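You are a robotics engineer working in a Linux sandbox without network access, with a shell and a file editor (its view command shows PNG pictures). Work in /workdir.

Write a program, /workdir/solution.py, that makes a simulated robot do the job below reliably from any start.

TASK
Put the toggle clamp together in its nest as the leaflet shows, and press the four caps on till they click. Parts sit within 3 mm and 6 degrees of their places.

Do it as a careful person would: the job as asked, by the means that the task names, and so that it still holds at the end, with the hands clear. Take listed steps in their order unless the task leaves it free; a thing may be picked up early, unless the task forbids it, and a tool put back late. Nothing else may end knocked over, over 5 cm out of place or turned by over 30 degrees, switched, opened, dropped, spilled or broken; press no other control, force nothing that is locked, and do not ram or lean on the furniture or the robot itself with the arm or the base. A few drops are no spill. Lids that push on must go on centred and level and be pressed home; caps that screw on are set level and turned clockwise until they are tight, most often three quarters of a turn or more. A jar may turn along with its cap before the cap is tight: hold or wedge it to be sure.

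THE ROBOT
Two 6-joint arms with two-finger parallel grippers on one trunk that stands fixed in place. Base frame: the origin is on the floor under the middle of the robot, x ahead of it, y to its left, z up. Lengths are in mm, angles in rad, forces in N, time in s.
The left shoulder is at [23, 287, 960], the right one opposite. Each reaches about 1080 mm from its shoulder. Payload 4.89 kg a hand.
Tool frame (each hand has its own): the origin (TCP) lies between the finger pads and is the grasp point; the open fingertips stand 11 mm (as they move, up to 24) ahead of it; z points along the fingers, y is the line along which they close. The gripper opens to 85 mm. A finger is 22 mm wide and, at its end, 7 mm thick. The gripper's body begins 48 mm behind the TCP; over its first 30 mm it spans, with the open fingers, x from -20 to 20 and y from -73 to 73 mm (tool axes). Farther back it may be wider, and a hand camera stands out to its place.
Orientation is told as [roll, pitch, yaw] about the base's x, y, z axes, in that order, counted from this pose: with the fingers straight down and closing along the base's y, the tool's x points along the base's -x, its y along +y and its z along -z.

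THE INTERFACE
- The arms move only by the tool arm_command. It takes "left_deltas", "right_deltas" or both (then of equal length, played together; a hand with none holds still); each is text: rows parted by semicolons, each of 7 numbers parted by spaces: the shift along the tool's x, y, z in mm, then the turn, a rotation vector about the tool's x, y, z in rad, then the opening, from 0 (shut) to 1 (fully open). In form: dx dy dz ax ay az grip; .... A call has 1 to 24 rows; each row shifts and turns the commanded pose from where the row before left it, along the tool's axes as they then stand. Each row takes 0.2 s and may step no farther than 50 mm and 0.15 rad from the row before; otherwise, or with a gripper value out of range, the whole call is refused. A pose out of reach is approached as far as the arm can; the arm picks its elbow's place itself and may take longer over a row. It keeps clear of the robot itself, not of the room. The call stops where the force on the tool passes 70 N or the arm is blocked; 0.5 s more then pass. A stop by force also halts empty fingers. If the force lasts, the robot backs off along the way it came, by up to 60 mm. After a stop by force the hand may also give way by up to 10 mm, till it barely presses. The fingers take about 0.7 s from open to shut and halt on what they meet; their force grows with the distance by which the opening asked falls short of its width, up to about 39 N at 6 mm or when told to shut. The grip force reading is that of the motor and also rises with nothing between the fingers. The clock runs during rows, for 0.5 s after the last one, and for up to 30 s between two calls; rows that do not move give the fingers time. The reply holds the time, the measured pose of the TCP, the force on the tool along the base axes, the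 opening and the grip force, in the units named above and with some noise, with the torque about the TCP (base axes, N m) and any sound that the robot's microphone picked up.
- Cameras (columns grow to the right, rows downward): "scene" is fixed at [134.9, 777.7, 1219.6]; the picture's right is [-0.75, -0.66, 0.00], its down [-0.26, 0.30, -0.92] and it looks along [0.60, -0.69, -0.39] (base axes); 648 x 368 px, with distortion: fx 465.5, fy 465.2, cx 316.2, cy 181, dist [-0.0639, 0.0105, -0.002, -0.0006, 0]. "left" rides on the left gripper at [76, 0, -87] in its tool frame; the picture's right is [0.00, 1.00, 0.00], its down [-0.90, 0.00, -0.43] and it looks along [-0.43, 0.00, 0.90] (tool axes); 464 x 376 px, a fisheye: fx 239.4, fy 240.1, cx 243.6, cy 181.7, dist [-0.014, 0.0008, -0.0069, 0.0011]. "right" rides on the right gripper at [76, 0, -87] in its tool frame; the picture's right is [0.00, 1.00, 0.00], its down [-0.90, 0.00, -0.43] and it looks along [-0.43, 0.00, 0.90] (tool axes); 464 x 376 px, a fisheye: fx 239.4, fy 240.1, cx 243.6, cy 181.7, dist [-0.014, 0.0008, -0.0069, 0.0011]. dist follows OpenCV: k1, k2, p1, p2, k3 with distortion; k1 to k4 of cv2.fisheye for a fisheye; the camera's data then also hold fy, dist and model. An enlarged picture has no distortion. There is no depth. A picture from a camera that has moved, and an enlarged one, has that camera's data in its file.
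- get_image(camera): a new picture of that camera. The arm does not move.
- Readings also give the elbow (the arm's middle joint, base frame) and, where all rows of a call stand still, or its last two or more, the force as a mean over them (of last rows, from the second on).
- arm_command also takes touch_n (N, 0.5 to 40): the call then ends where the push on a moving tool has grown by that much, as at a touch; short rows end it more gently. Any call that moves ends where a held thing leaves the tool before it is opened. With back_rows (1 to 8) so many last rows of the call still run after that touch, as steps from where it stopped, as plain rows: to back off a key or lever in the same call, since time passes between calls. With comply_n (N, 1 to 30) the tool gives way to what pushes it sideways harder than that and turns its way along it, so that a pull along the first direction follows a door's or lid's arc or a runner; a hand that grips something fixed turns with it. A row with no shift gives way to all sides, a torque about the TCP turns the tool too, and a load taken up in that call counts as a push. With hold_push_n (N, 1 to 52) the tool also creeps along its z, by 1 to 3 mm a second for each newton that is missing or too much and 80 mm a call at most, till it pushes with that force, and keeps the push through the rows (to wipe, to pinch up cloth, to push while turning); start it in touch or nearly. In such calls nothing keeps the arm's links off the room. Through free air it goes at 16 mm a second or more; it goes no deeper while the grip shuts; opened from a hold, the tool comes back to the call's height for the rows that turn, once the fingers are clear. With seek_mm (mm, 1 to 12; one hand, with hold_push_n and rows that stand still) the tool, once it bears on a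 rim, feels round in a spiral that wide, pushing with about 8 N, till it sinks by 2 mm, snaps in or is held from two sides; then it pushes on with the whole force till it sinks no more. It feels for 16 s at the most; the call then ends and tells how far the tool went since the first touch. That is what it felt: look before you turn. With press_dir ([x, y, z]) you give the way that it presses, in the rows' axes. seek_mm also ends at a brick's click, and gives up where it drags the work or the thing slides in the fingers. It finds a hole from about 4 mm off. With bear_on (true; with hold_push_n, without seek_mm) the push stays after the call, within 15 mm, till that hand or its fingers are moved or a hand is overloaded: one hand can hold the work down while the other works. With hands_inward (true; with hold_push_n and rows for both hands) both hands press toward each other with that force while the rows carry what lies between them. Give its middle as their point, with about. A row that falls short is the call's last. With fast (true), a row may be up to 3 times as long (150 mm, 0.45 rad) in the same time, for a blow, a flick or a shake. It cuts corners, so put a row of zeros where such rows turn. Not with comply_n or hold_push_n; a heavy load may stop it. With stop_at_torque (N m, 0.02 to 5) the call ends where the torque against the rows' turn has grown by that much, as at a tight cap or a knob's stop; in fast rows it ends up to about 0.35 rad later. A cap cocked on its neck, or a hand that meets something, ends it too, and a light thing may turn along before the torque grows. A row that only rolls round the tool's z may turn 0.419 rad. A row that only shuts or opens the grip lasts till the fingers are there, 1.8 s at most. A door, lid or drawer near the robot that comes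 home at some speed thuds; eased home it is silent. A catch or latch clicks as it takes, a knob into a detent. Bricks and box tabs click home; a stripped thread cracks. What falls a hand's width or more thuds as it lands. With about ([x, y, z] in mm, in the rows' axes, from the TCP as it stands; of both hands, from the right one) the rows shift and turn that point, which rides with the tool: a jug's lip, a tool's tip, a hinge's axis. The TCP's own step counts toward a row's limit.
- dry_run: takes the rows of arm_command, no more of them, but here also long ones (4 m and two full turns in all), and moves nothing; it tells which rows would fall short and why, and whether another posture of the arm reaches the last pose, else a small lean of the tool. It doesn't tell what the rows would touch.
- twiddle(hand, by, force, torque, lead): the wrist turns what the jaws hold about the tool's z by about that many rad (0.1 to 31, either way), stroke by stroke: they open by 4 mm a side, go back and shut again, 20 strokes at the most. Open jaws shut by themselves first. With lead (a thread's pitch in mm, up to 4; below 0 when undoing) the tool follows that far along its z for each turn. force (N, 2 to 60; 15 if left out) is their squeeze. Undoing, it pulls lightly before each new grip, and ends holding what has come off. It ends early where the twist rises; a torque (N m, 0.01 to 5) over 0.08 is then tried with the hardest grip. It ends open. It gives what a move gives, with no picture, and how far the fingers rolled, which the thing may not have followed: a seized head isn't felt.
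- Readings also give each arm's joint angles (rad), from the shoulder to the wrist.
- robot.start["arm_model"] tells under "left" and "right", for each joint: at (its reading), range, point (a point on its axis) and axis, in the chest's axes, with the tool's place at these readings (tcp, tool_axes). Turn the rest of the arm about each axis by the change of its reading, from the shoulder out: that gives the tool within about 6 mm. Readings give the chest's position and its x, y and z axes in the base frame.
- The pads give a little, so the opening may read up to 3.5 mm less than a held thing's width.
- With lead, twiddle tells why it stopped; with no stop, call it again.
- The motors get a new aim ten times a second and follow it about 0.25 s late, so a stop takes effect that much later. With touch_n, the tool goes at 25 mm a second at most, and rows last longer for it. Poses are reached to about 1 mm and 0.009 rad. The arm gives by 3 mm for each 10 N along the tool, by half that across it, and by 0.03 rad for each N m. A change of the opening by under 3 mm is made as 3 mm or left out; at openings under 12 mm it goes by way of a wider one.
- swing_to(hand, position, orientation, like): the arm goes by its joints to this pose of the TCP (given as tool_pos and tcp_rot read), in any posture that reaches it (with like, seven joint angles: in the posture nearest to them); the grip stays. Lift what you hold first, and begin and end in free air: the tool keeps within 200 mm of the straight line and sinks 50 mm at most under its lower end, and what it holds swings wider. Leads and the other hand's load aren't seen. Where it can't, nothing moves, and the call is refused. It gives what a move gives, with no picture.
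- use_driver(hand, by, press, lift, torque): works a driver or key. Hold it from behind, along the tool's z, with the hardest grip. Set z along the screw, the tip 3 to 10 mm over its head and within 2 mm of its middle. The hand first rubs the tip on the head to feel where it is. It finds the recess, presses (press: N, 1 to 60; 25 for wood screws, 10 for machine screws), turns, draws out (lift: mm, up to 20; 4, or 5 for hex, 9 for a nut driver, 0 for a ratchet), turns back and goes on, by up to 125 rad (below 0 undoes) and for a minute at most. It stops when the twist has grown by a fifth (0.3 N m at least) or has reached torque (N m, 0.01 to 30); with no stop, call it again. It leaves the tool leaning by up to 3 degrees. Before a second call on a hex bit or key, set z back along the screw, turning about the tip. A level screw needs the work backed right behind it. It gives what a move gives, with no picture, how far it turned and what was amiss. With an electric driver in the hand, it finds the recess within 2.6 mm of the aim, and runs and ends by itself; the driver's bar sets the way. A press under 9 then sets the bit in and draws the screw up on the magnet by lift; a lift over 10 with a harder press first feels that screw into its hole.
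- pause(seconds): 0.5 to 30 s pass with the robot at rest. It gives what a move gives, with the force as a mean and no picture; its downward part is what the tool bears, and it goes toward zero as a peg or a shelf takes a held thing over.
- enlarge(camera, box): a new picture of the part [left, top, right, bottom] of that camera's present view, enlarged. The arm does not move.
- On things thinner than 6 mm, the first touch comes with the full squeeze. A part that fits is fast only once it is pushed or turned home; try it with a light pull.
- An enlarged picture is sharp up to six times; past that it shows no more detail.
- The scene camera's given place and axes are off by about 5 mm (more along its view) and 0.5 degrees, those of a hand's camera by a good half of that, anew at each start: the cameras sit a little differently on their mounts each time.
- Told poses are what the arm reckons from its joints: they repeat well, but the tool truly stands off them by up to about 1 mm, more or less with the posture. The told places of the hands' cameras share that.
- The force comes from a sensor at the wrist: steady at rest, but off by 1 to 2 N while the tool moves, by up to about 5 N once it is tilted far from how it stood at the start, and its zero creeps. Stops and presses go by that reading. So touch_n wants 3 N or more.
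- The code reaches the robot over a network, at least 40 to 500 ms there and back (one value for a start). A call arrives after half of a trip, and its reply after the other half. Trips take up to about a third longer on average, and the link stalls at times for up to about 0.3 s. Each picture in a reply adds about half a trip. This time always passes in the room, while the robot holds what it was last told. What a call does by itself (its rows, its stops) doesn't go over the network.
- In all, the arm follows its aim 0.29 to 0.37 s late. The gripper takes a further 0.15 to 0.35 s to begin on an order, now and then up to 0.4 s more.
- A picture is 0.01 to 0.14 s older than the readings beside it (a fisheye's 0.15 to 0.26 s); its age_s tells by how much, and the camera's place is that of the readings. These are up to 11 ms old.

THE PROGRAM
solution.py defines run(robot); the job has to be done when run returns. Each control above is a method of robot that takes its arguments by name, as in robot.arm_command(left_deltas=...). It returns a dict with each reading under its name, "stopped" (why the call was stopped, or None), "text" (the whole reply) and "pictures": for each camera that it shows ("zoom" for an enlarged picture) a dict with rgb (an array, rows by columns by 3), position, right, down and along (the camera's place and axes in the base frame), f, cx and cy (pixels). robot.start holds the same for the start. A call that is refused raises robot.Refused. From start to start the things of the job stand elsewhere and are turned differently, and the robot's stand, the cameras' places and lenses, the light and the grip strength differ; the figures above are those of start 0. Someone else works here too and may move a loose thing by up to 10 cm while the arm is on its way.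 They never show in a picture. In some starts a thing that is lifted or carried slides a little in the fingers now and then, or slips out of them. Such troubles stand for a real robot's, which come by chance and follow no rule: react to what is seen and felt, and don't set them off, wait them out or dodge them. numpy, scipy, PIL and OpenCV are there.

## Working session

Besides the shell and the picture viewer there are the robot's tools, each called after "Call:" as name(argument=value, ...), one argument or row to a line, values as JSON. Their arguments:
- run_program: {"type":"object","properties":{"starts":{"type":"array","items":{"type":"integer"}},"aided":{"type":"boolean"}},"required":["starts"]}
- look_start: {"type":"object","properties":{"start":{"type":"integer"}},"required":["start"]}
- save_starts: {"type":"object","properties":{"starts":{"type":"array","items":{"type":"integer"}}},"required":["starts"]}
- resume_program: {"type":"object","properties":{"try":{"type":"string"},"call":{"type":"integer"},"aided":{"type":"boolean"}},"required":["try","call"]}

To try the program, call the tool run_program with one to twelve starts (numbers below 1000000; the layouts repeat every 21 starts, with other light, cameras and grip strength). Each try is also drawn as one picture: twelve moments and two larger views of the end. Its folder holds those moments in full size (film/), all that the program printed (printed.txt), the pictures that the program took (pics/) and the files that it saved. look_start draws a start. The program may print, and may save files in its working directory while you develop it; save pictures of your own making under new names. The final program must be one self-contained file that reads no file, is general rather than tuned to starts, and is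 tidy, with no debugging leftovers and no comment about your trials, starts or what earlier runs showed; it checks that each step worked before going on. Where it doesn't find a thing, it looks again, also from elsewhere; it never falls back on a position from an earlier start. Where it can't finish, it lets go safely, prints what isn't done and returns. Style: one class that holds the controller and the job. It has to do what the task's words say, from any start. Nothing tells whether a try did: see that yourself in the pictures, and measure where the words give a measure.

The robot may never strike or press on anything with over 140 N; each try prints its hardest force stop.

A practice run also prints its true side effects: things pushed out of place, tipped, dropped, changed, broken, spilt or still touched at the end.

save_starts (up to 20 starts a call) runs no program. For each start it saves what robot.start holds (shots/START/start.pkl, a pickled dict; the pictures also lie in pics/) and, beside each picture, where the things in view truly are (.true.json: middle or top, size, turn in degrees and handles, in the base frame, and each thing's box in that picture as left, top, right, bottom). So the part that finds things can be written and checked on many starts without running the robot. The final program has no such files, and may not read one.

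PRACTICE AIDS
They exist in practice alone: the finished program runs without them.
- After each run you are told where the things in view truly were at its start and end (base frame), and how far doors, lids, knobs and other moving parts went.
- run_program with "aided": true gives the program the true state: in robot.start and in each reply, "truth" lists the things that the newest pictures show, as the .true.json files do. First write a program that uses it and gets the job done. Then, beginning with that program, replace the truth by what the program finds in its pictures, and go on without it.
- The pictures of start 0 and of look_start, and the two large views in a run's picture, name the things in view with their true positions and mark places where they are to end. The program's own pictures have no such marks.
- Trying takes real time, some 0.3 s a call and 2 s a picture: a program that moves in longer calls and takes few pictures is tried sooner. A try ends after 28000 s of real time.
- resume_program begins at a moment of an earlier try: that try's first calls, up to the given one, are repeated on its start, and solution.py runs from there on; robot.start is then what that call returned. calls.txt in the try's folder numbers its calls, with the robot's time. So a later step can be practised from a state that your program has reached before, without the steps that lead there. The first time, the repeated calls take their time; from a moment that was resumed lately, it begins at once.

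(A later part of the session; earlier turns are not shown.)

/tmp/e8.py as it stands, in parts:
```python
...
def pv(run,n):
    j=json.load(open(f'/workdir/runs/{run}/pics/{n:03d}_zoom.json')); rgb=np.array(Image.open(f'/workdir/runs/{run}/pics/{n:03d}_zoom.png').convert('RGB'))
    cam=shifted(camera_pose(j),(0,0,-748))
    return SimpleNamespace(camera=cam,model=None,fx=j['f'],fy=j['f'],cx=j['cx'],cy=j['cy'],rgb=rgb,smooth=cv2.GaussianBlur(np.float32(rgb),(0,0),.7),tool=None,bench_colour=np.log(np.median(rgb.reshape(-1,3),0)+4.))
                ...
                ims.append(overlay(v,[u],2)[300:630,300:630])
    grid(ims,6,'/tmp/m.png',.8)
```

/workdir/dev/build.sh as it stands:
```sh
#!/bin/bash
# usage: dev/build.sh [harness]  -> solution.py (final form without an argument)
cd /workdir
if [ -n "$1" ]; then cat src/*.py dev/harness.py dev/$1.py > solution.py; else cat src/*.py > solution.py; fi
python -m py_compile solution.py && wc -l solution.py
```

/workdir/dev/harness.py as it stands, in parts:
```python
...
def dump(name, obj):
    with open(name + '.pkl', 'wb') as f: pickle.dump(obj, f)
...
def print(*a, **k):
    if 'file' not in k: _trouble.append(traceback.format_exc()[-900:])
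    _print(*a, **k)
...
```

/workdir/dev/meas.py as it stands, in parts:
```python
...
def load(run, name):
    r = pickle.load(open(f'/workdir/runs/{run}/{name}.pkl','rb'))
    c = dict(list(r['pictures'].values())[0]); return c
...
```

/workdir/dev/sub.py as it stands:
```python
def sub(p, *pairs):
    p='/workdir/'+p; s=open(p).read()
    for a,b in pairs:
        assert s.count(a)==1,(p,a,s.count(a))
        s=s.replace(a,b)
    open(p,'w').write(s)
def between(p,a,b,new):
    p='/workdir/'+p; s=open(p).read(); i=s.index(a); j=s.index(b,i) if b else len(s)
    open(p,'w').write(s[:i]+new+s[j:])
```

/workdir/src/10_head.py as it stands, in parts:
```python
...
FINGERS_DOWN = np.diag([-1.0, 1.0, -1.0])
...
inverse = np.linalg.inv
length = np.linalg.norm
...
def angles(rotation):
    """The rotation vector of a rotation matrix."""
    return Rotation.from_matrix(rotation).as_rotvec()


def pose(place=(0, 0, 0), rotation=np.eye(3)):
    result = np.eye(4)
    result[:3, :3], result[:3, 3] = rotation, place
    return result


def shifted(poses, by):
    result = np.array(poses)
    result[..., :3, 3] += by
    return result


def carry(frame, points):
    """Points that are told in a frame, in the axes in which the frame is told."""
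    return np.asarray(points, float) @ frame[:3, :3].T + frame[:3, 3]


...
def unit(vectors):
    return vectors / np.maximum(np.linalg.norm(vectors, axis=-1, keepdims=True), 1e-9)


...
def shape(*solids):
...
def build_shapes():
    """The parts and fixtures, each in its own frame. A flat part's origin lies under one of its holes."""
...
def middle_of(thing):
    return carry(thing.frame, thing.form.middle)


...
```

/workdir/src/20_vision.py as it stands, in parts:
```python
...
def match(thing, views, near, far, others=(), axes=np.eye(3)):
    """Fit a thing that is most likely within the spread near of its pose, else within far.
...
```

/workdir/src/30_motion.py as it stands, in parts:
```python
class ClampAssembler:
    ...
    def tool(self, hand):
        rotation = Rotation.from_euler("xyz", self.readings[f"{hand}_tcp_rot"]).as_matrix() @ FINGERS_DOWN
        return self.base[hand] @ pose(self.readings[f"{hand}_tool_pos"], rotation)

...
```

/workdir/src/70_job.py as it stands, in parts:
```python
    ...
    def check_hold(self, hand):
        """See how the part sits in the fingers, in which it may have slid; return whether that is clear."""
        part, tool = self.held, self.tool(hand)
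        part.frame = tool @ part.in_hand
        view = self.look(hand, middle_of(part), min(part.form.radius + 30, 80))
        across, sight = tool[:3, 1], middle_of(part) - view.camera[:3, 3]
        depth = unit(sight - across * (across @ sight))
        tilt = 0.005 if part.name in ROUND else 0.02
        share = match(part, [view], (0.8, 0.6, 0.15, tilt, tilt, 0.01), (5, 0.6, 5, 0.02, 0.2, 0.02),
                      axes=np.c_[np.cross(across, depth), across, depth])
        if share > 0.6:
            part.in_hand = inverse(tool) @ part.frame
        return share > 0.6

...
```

```bash
cd /workdir; python - <<'EOF'
import cv2,numpy as np
fs=['runs/023_start100/pics/460_zoom.png','runs/023_start100/pics/482_zoom.png','runs/023_start100/pics/529_zoom.png','runs/024_start100/pics/486_zoom.png','runs/024_start100/pics/488_zoom.png','runs/024_start100/pics/494_zoom.png']
ims=[]
for f in fs:
    im=cv2.imread(f); print(f,im.shape); im=np.uint8(255*(im/255.)**.55); s=600/max(im.shape[:2]); im=cv2.resize(im,None,fx=s,fy=s,interpolation=cv2.INTER_CUBIC)
    c=np.zeros((600,600,3),np.uint8); c[:im.shape[0],:im.shape[1]]=im[:600,:600]; cv2.putText(c,f[5:8]+' '+f[-12:-9],(4,22),0,.8,(0,255,255),2); ims.append(c)
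cv2.imwrite('/tmp/m.png',np.vstack([np.hstack(ims[:3]),np.hstack(ims[3:])]))
EOF
sed -n 1,168p src/20_vision.py; cat /tmp/e8.py | head -30
```

```text
runs/023_start100/pics/460_zoom.png (464, 464, 3)
runs/023_start100/pics/482_zoom.png (464, 464, 3)
runs/023_start100/pics/529_zoom.png (464, 464, 3)
runs/024_start100/pics/486_zoom.png (464, 464, 3)
runs/024_start100/pics/488_zoom.png (464, 464, 3)
runs/024_start100/pics/494_zoom.png (464, 464, 3)


def on_level(view, pixels, z):
    """The points at the height z that an enlarged picture shows at pixels."""
    pixels = np.asarray(pixels, float)
    rays = np.c_[(pixels - (view.cx, view.cy)) / (view.fx, view.fy), np.ones(len(pixels))] @ view.camera[:3, :3].T
    return view.camera[:3, 3] + rays * (z - view.camera[2, 3]) / np.minimum(rays[:, 2:], -0.05)


def plan_view(view, centre, half, step, known):
    """The picture as laid on the level of centre (rows along y, columns along x), and where it shows that level."""
    x, y = np.meshgrid(*(np.arange(-round(h / step), round(h / step) + 1) * step for h in np.broadcast_to(half, 2)))
    points = np.stack([x, y, 0 * x], -1) + centre
    pixels_per_step = step * view.fx / length(centre - view.camera[:3, 3])
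    image = cv2.GaussianBlur(view.smooth, (0, 0), 0.4 * pixels_per_step) if pixels_per_step > 1.5 else view.smooth
    pixels, seen = project(view, points), visible(view, points.reshape(-1, 3)).reshape(x.shape)
    for thing in known:
        seen &= sample(cv2.dilate(silhouette(view, carry(thing.frame, thing.form.skin), 1), disc(2)), pixels) == 0
    return sample(image, pixels), seen


def tints(view, colours):
    """How much redder, bluer and brighter colours are than the bench top in the same camera."""
    red, green, blue = np.moveaxis(np.log(colours + 4) - view.bench_colour, -1, 0)
    return red - green, blue - green, (red + green + blue) / 3


def likeness(view, colours, material):
    """How much colours look like a material, from 0 to 1. Metal may glare and lose its colour."""
    warm, cool, bright = tints(view, colours)
    grey = ramp(cool - warm, 0.04, 0.14) * ramp(cool - warm, 0.64, 0.52)
    return {
        "bench": lambda: ramp(np.hypot(warm, cool), 0.16, 0.08) * ramp(np.abs(bright), 0.45, 0.3),
        "blue": lambda: ramp(cool - warm, 0.45, 0.62) * ramp(cool, 0.15, 0.3),
        "wood": lambda: ramp(cool, -0.04, -0.11) * ramp(cool, -0.45, -0.35) * ramp(np.abs(warm), 0.2, 0.12),
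        "brass": lambda: np.maximum(ramp(cool, -0.26, -0.38) * ramp(warm, 0.22, 0.12),
                                    ramp(warm, -0.05, -0.12) * ramp(cool, 0.1, -0.02) * ramp(bright, -0.3, 0)),
        "bronze": lambda: np.maximum(ramp(warm, 0.04, 0.14) * ramp(warm, 0.7, 0.55), 0.6 * ramp(bright, 0.3, 0.5)),
        "red": lambda: ramp(warm, 0.25, 0.5),
        "dark": lambda: np.maximum(grey * ramp(bright, 0.2, 0), ramp(bright, -0.45, -0.75) * ramp(warm, 0.1, 0.03)),
        "steel": lambda: grey * ramp(bright, -0.2, 0.15) * ramp(cool, -0.03, 0.04),
    }[material]()


def woodiness(view, points):
    """How many more of the points a view shows as wood than as bench top."""
    colours, shown = colours_at(view, points), in_picture(view, project(view, points))
    return (likeness(view, colours, "wood") - likeness(view, colours, "bench"))[shown].sum()


def silhouette(view, points, shrink):
    """The pixels that points of a skin cover in a picture shrunk to about a pixel a millimetre."""
    height, width = np.round(np.multiply(view.rgb.shape[:2], shrink)).astype(int)
    columns, rows = np.round((project(view, points) + 0.5) * shrink - 0.5).astype(int).T
    inside = (columns >= 0) & (columns < width) & (rows >= 0) & (rows < height)
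    mask = np.zeros((height, width), np.uint8)
    mask[rows[inside], columns[inside]] = 1
    return cv2.morphologyEx(mask, cv2.MORPH_CLOSE, disc(2))


def standing_out(features, surface):
    """Where a surface's pixels differ in colour from what lies around them, shadows and stains aside."""
    if surface.sum() < 50:
        return np.zeros_like(surface)
    around = typical = np.median(features[surface], 0)
    for limit in (0.17, 0.11, 0.085):
        off = features - around
        hue, brightness = length(off[..., :2], axis=2), off[..., 2]
        odd = hue * (1 + np.abs(brightness)) + 0.25 * np.maximum(brightness - 0.15, 0) > limit
        plain = np.float32(surface & ~odd)[..., None]
        sums = cv2.blur(np.dstack([features * plain, plain]), (45, 45)) + 0.02 * np.r_[typical, 1]
        around = sums[..., :3] / sums[..., 3:]
    return odd & surface


def edge_matches(view, points, ways, reach):
    """For points on a shape's edges: the picture's best edge within reach (px), its normal and its strength."""
    pixels = project(view, points)
    along = unit(project(view, points + 0.1 * ways) - pixels)
    normal = along[:, ::-1] * (-1, 1)
    steps = np.arange(-np.ceil(reach) - 1.5, np.ceil(reach) + 1.6, 0.5)
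    across = pixels[:, None] + steps[:, None] * normal[:, None]
    profile = np.mean([sample(view.smooth, across + k * along[:, None]) for k in (-1.5, 0, 1.5)], 0)
    slope, steps = length(profile[:, 4:] - profile[:, :-4], axis=2), steps[2:-2]
    peaks = (slope[:, 1:-1] >= slope[:, :-2]) & (slope[:, 1:-1] >= slope[:, 2:])
    merit = peaks * np.sqrt(slope[:, 1:-1]) * np.exp(-0.8 * (steps[1:-1] / reach) ** 2)
    best, rows = merit.argmax(1) + 1, np.arange(len(points))
    before, peak, after = (slope[rows, best + k] for k in (-1, 0, 1))
    offset = steps[best] + 0.25 * np.clip((before - after) / np.minimum(before - 2 * peak + after, -1e-6), -2, 2)
    contrast = peak / (profile[rows, best + 2].mean(1) + 20)
    return pixels + offset[:, None] * normal, normal, ramp(contrast, 0.03, 0.14) * peaks.any(1)


def unhidden(view, points, things):
    """Which of the points a view shows, with these things in the way."""
    seen = visible(view, points)
    for thing in things:
        if seen.any():
            seen[seen] = ~hidden_by(thing.form, thing.frame, points[seen], view.camera[:3, 3])
    return seen


def seen_outline(view, thing, others=()):
    points, ways = outline_from(thing.form, carry(inverse(thing.frame), view.camera[:3, 3]))
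    points, ways = carry(thing.frame, points), ways @ thing.frame[:3, :3].T
    seen = unhidden(view, points, [thing, *others])
    seen &= np.abs((unit(points - view.camera[:3, 3]) * ways).sum(1)) < 0.97
    return points[seen], ways[seen]


def pixels_per_mm(view, point):
    return view.fx / length(point - view.camera[:3, 3])


def fit(thing, views, spread, reaches, others=(), axes=np.eye(3), camera_spread=None):
    """Move a thing till its edges lie on those in the views, looking for them within the reaches (mm) in turn.

    spread tells how far it may be off along and about the axes. With camera_spread the views' common camera is
    moved as well.
    """
    spread = np.r_[spread, np.full(6, 1e-6) if camera_spread is None else camera_spread]
    start, centre, cameras = thing.frame, middle_of(thing), [view.camera for view in views]
    change = np.zeros(12)
    for reach in reaches:
        rows, misses, weights = [], [], []
        for view in views:
            points, ways = seen_outline(view, thing, others)
            if len(points) < 5:
                continue
            scale = pixels_per_mm(view, centre)
            reach_px = max(1.5, reach * scale)
            found, normal, strength = edge_matches(view, points, ways, reach_px)
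            pixels = project(view, points)
            pull = np.stack([((project(view, points + 0.1 * e) - pixels) * normal).sum(1) for e in np.eye(3)], 1) * 10
            eye, lens = view.camera[:3, 3], view.camera[:3, :3]
            rows.append(np.c_[pull @ axes, np.cross(points - centre, pull) @ axes,
                              -pull @ lens, -np.cross(points - eye, pull) @ lens] / (0.45 * reach_px))
            misses.append(((found - pixels) * normal).sum(1) / (0.45 * reach_px))
            weights.append(strength)
        if not rows:
            break
        rows, misses, weights, step = np.vstack(rows) * spread, np.hstack(misses), np.hstack(weights), np.zeros(12)
        for _ in range(5):
            weighted = rows.T * 0.3 * weights / (1 + (misses - rows @ step) ** 2) ** 1.5
            step = np.linalg.solve(weighted @ rows + np.eye(12), weighted @ misses - change / spread)
        change += step * spread
        thing.frame = pose(centre + axes @ change[:3], turn(*axes @ change[3:6])) @ pose(-centre) @ start
        if camera_spread is not None:
            for view, camera in zip(views, cameras):
                view.camera = camera @ pose(change[6:9], turn(*change[9:]))


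def agreement(view, thing, others=()):
    """How well a view bears out a thing: the shares of its edges and of its colours that are found."""
    points, ways = seen_outline(view, thing, others)
    if len(points) < 10:
        return 0.0, 0.0
    reach = max(1.5, 0.7 * pixels_per_mm(view, middle_of(thing)))
    found, _, strength = edge_matches(view, points, ways, reach)
    edges = np.mean(strength * (length(found - project(view, points), axis=1) <= reach))
    colours = []
    for solid in thing.form.solids:
        points = carry(thing.frame, solid.skin[::len(thing.form.skin) // 400 | 1])
        points = points[unhidden(view, points, [thing, *others])]
        if len(points):
            colours.append(likeness(view, colours_at(view, points), solid.colour))
    return edges, np.hstack(colours).mean() if colours else 0.0

exec(open('/workdir/dev/lib.py').read())
def pv(run,n):
    j=json.load(open(f'/workdir/runs/{run}/pics/{n:03d}_zoom.json')); rgb=np.array(Image.open(f'/workdir/runs/{run}/pics/{n:03d}_zoom.png').convert('RGB'))
    cam=shifted(camera_pose(j),(0,0,-748))
    return SimpleNamespace(camera=cam,model=None,fx=j['f'],fy=j['f'],cx=j['cx'],cy=j['cy'],rgb=rgb,smooth=cv2.GaussianBlur(np.float32(rgb),(0,0),.7),tool=None,bench_colour=np.log(np.median(rgb.reshape(-1,3),0)+4.))
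if __name__=='__main__':
    c=ClampAssembler.__new__(ClampAssembler); c.shapes=build_shapes()
    ims=[]
    for group in ((457,459,461),(557,559,561),(577,579,581),(611,613,615),(647,649,652),(655,658,661)):
        vs=[pv('021_start147',n) for n in group]
        centre=on_level(vs[0],[(232,232)],0)[0]
        res=search(vs[0],c.shapes['cap'],c.postures('cap',-8),centre,15,.7)
        for k,(m,f) in enumerate(res[:1]):
            t=c.thing('cap',f); fit(t,vs[:1],(4,4,.3,.002,.002,.2),(2,1.4,1,.7))
            print(group,'axis',t.frame[:3,2],'mid',middle_of(t))
            for v,n in zip(vs,group):
                u=c.thing('cap',t.frame); match(u,[v],(2,2,2,.02,.02,.1),(4,4,4,.1,.1,.2))
                out=[]
                for z,o in ((0,-1),(12.8,1)):
                    hole,rim=(carry(u.frame,at_height(ring(r),z)) for r in (3.6,5.6))
                    out.append((round(float(o*unit(v.camera[:3,3]-rim[0])@u.frame[:3,2]),2),round(float(np.median(np.divide(*(colours_at(v,p).mean(1)+10 for p in (hole,rim))))),2)))
                print('   ',n,out,np.round(agreement(v,u),2),middle_of(u)-middle_of(t))
                ims.append(overlay(v,[u],2)[300:630,300:630])
    grid(ims,6,'/tmp/m.png',.8)
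```

View /tmp/m.png

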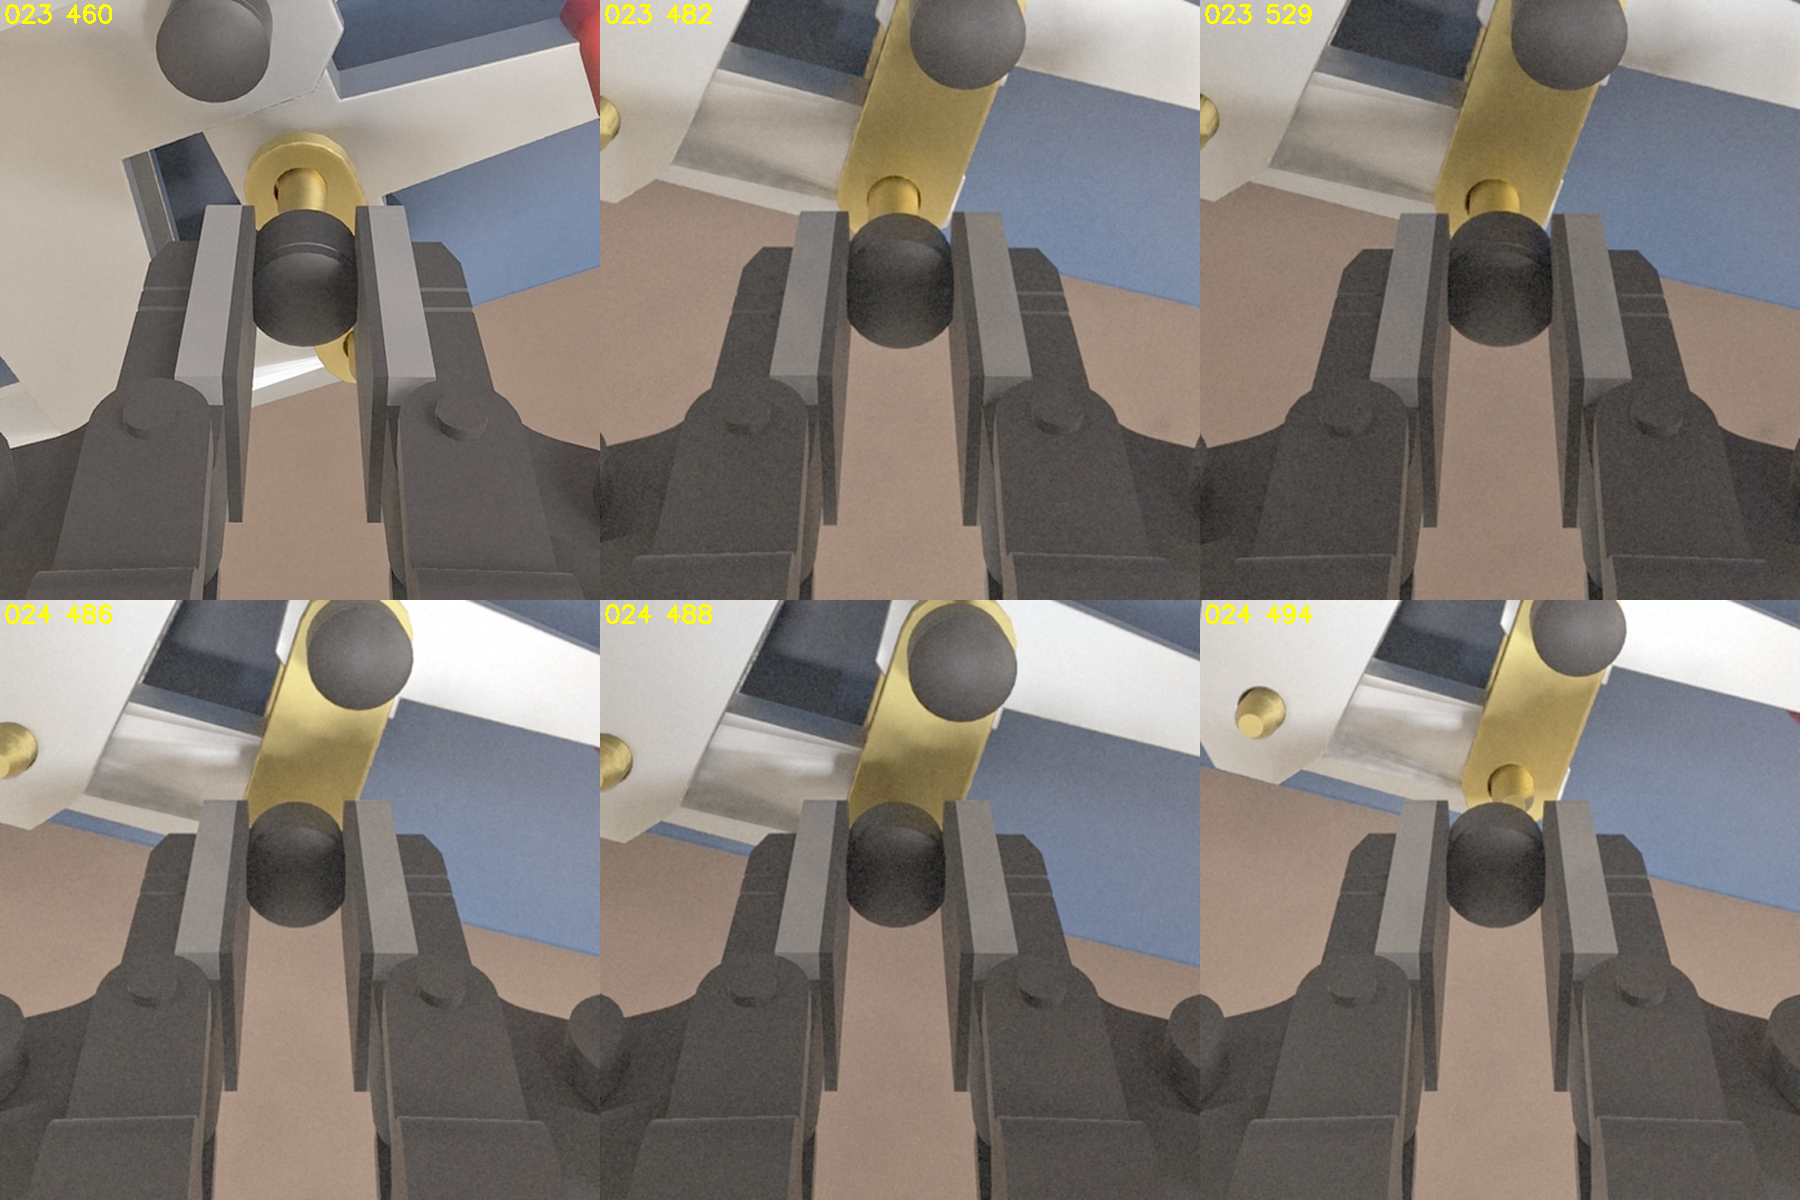

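```bash
cd /workdir; export OMP_NUM_THREADS=1 OPENBLAS_NUM_THREADS=1; cat > /tmp/e20.py <<'EOF'
src=open('/tmp/e8.py').read().split("if __name__")[0]; exec(src)
from multiprocessing import Pool
sh=build_shapes()
def trial(v,tool,frame,name='cap'):
    out=[]
    for ft in (0.2,0.02):
        p=SimpleNamespace(name=name,form=sh[name],frame=frame)
        across,sight=tool[:3,1],middle_of(p)-v.camera[:3,3]
        depth=unit(sight-across*(across@sight))
        s=match(p,[v],(0.8,0.6,0.15,.005,.005,0.01),(5,0.6,5,0.02,ft,0.02),axes=np.c_[np.cross(across,depth),across,depth])
        d=tool[:3,:3].T@(carry(p.frame,sh[name].middle)-carry(frame,sh[name].middle))
        out+= [s,length(angles(p.frame[:3,:3]@frame[:3,:3].T)),*d]
    return out
def job(r):
    rows=[]
    for f in sorted(glob.glob(r+'/v*.pkl')):
        d=pickle.load(open(f,'rb')); h=d['state']['held']
        if h and h['name'] in('cap','bush','pin') and d['view']['tool'] is not None:
            v=SimpleNamespace(**d['view']); v.smooth=cv2.GaussianBlur(np.float32(v.rgb),(0,0),.7)
            rows.append((f[14:],h['name'],trial(v,v.tool,v.tool@h['in_hand'],h['name'])))
    return rows
mount=pose((76,0,-87),Rotation.from_matrix(np.c_[(0,1,0),(-.9,0,-.436),(-.436,0,.9)]).as_matrix())
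vs={n:pv('023_start100',n) for n in (438,460,482,529,550)}
for v in vs.values():
    v.tool=v.camera@inverse(mount); v.gap=15.6; v.bench_colour=np.log(np.median(vs[482].rgb[380:440,215:250].reshape(-1,3),0)+4.)
v=vs[460]; p=SimpleNamespace(name='cap',form=sh['cap'],frame=v.tool@pose((0,0,26),FINGERS_DOWN))
print('ref',match(p,[v],(2,2,2,.005,.005,.01),(4,2,4,.005,.005,.01)),(inverse(v.tool)@p.frame)[:3,3]); ih=inverse(v.tool)@p.frame
for n,v in vs.items():
    for dz in (-.4,0,.4): print(n,np.round(trial(v,v.tool,v.tool@shifted(ih,(0,0,dz))),2))
with Pool(4) as P: R=sum(P.map(job,sorted(glob.glob('/workdir/runs/01[2-9]_*'))),[])
pickle.dump(R,open('/tmp/hold.pkl','wb'))
for nm in ('cap','bush','pin'):
    A=np.array([r[2] for r in R if r[1]==nm]); print(nm,len(A),'share pct',np.percentile(A[:,0],[0,5,50]).round(2),np.percentile(A[:,5],[0,5,50]).round(2))
    for r in R:
        if r[1]==nm and (r[2][1]>.03 or length(r[2][2:5])>1.5 or length(r[2][7:10])>1.5 or min(r[2][0],r[2][5])<.65): print('  ',r[0],np.round(r[2],2))
EOF
timeout 500 python /tmp/e20.py
```

```text
ref 0.9736789464950562 [-2.65  0.26 24.35]
438 [0.97 0.33 4.   0.03 8.57 0.98 0.04 3.49 0.1  9.95]
438 [0.97 0.33 4.   0.02 8.17 0.98 0.04 3.46 0.09 9.6 ]
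438 [0.97 0.33 3.97 0.02 7.82 0.98 0.04 3.43 0.1  9.25]
460 [0.97 0.   0.19 0.   0.15 0.97 0.   0.19 0.   0.15]
460 [ 0.97  0.   -0.   -0.    0.    0.97  0.   -0.   -0.    0.  ]
460 [ 0.98  0.   -0.19 -0.01 -0.15  0.98  0.   -0.19 -0.01 -0.15]
482 [ 0.96  0.21  0.88 -0.08  5.03  0.87  0.   -1.59 -0.06  8.06]
482 [ 0.96  0.21  0.86 -0.08  4.65  0.87  0.   -1.61 -0.06  7.69]
482 [ 0.94  0.17 -1.13  0.15  6.11  0.87  0.   -1.63 -0.06  7.31]
529 [ 0.92  0.12  0.79 -0.04  5.88  0.94  0.01 -0.22 -0.01  7.14]
529 [ 0.92  0.12  0.78 -0.04  5.49  0.94  0.01 -0.23 -0.01  6.75]
529 [ 0.92  0.12  0.76 -0.04  5.11  0.93  0.01 -0.24 -0.01  6.37]
550 [ 0.88  0.08 -1.91 -0.    7.75  0.92  0.01 -1.64  0.01  7.35]
550 [ 0.92  0.08 -2.01 -0.01  7.35  0.91  0.01 -1.64  0.01  6.95]
550 [ 0.87  0.07 -2.01  0.01  6.99  0.92  0.01 -1.65  0.01  6.57]
cap 201 share pct [0.86 0.88 0.95] [0.83 0.88 0.95]
   014_start102/v0622.pkl [ 0.96  0.07 -1.05 -0.21  0.94  0.95  0.01 -0.94 -0.25  0.91]
   014_start84/v0396.pkl [ 0.88  0.06 -0.94  0.39  0.35  0.88  0.   -1.5   0.32  1.22]
   014_start89/v0343.pkl [0.95 0.17 0.33 0.24 0.02 0.83 0.   0.07 0.26 0.08]
   014_start89/v0364.pkl [ 0.91  0.11 -0.43  0.22 -0.42  0.84  0.   -0.58  0.29 -0.4 ]
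bush 109 share pct [0.95 0.96 0.99] [0.95 0.96 0.99]
   019_start105/v0232.pkl [ 0.96  0.02 -1.81 -0.31 -0.2   0.98  0.01 -1.67 -0.31 -0.37]
pin 243 share pct [0.86 0.95 1.  ] [0.82 0.95 1.  ]
   013_start78/v0100.pkl [ 0.86  0.02 -1.18 -0.87  1.89  0.91  0.02  0.14 -0.62 -0.1 ]
   015_start104/v0254.pkl [0.86 0.07 4.24 1.07 5.03 0.82 0.02 5.6  1.05 2.09]
   016_start107/v0197.pkl [ 0.98  0.05 -0.99  0.1   0.52  0.98  0.01 -2.64  0.13  2.8 ]
   016_start113/v0142.pkl [ 0.99  0.    0.27 -0.46  2.77  0.99  0.    0.23 -0.45  2.84]
   019_start113/v0112.pkl [ 1.    0.   -0.36 -0.33  2.83  1.    0.   -0.43 -0.33  2.94]
   019_start123/v0109.pkl [ 1.    0.03 -0.53  0.68  0.13  1.    0.01 -1.82  0.68  1.97]
```

```bash
cd /workdir; cat > /tmp/ch.py <<'EOF'
exec(open('dev/sub.py').read())
sub('src/70_job.py',
('''        share = match(part, [view], (0.8, 0.6, 0.15, tilt, tilt, 0.01), (5, 0.6, 5, 0.02, 0.2, 0.02),
''','''        swing = 0.02 if part.name == "cap" else 0.2  # one view of a dark dome cannot tell how it leans
        share = match(part, [view], (0.8, 0.6, 0.15, tilt, tilt, 0.01), (5, 0.6, 5, 0.02, swing, 0.02),
'''))
EOF
python /tmp/ch.py && dev/build.sh && awk 'length>120' solution.py; diff solution.py /tmp/solution_023.py; grep -n "open(\|pickle\|truth\|print(" solution.py
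```

```text
1983 solution.py
1741,1742c1741
<         swing = 0.02 if part.name == "cap" else 0.2  # one view of a dark dome cannot tell how it leans
<         share = match(part, [view], (0.8, 0.6, 0.15, tilt, tilt, 0.01), (5, 0.6, 5, 0.02, swing, 0.02),
---
>         share = match(part, [view], (0.8, 0.6, 0.15, tilt, tilt, 0.01), (5, 0.6, 5, 0.02, 0.2, 0.02),
1968:            print(f"Trouble: {trouble}.")
1979:        print(f"Not done: {', '.join(undone)}." if undone else "The clamp is assembled and its four caps have clicked.")
```

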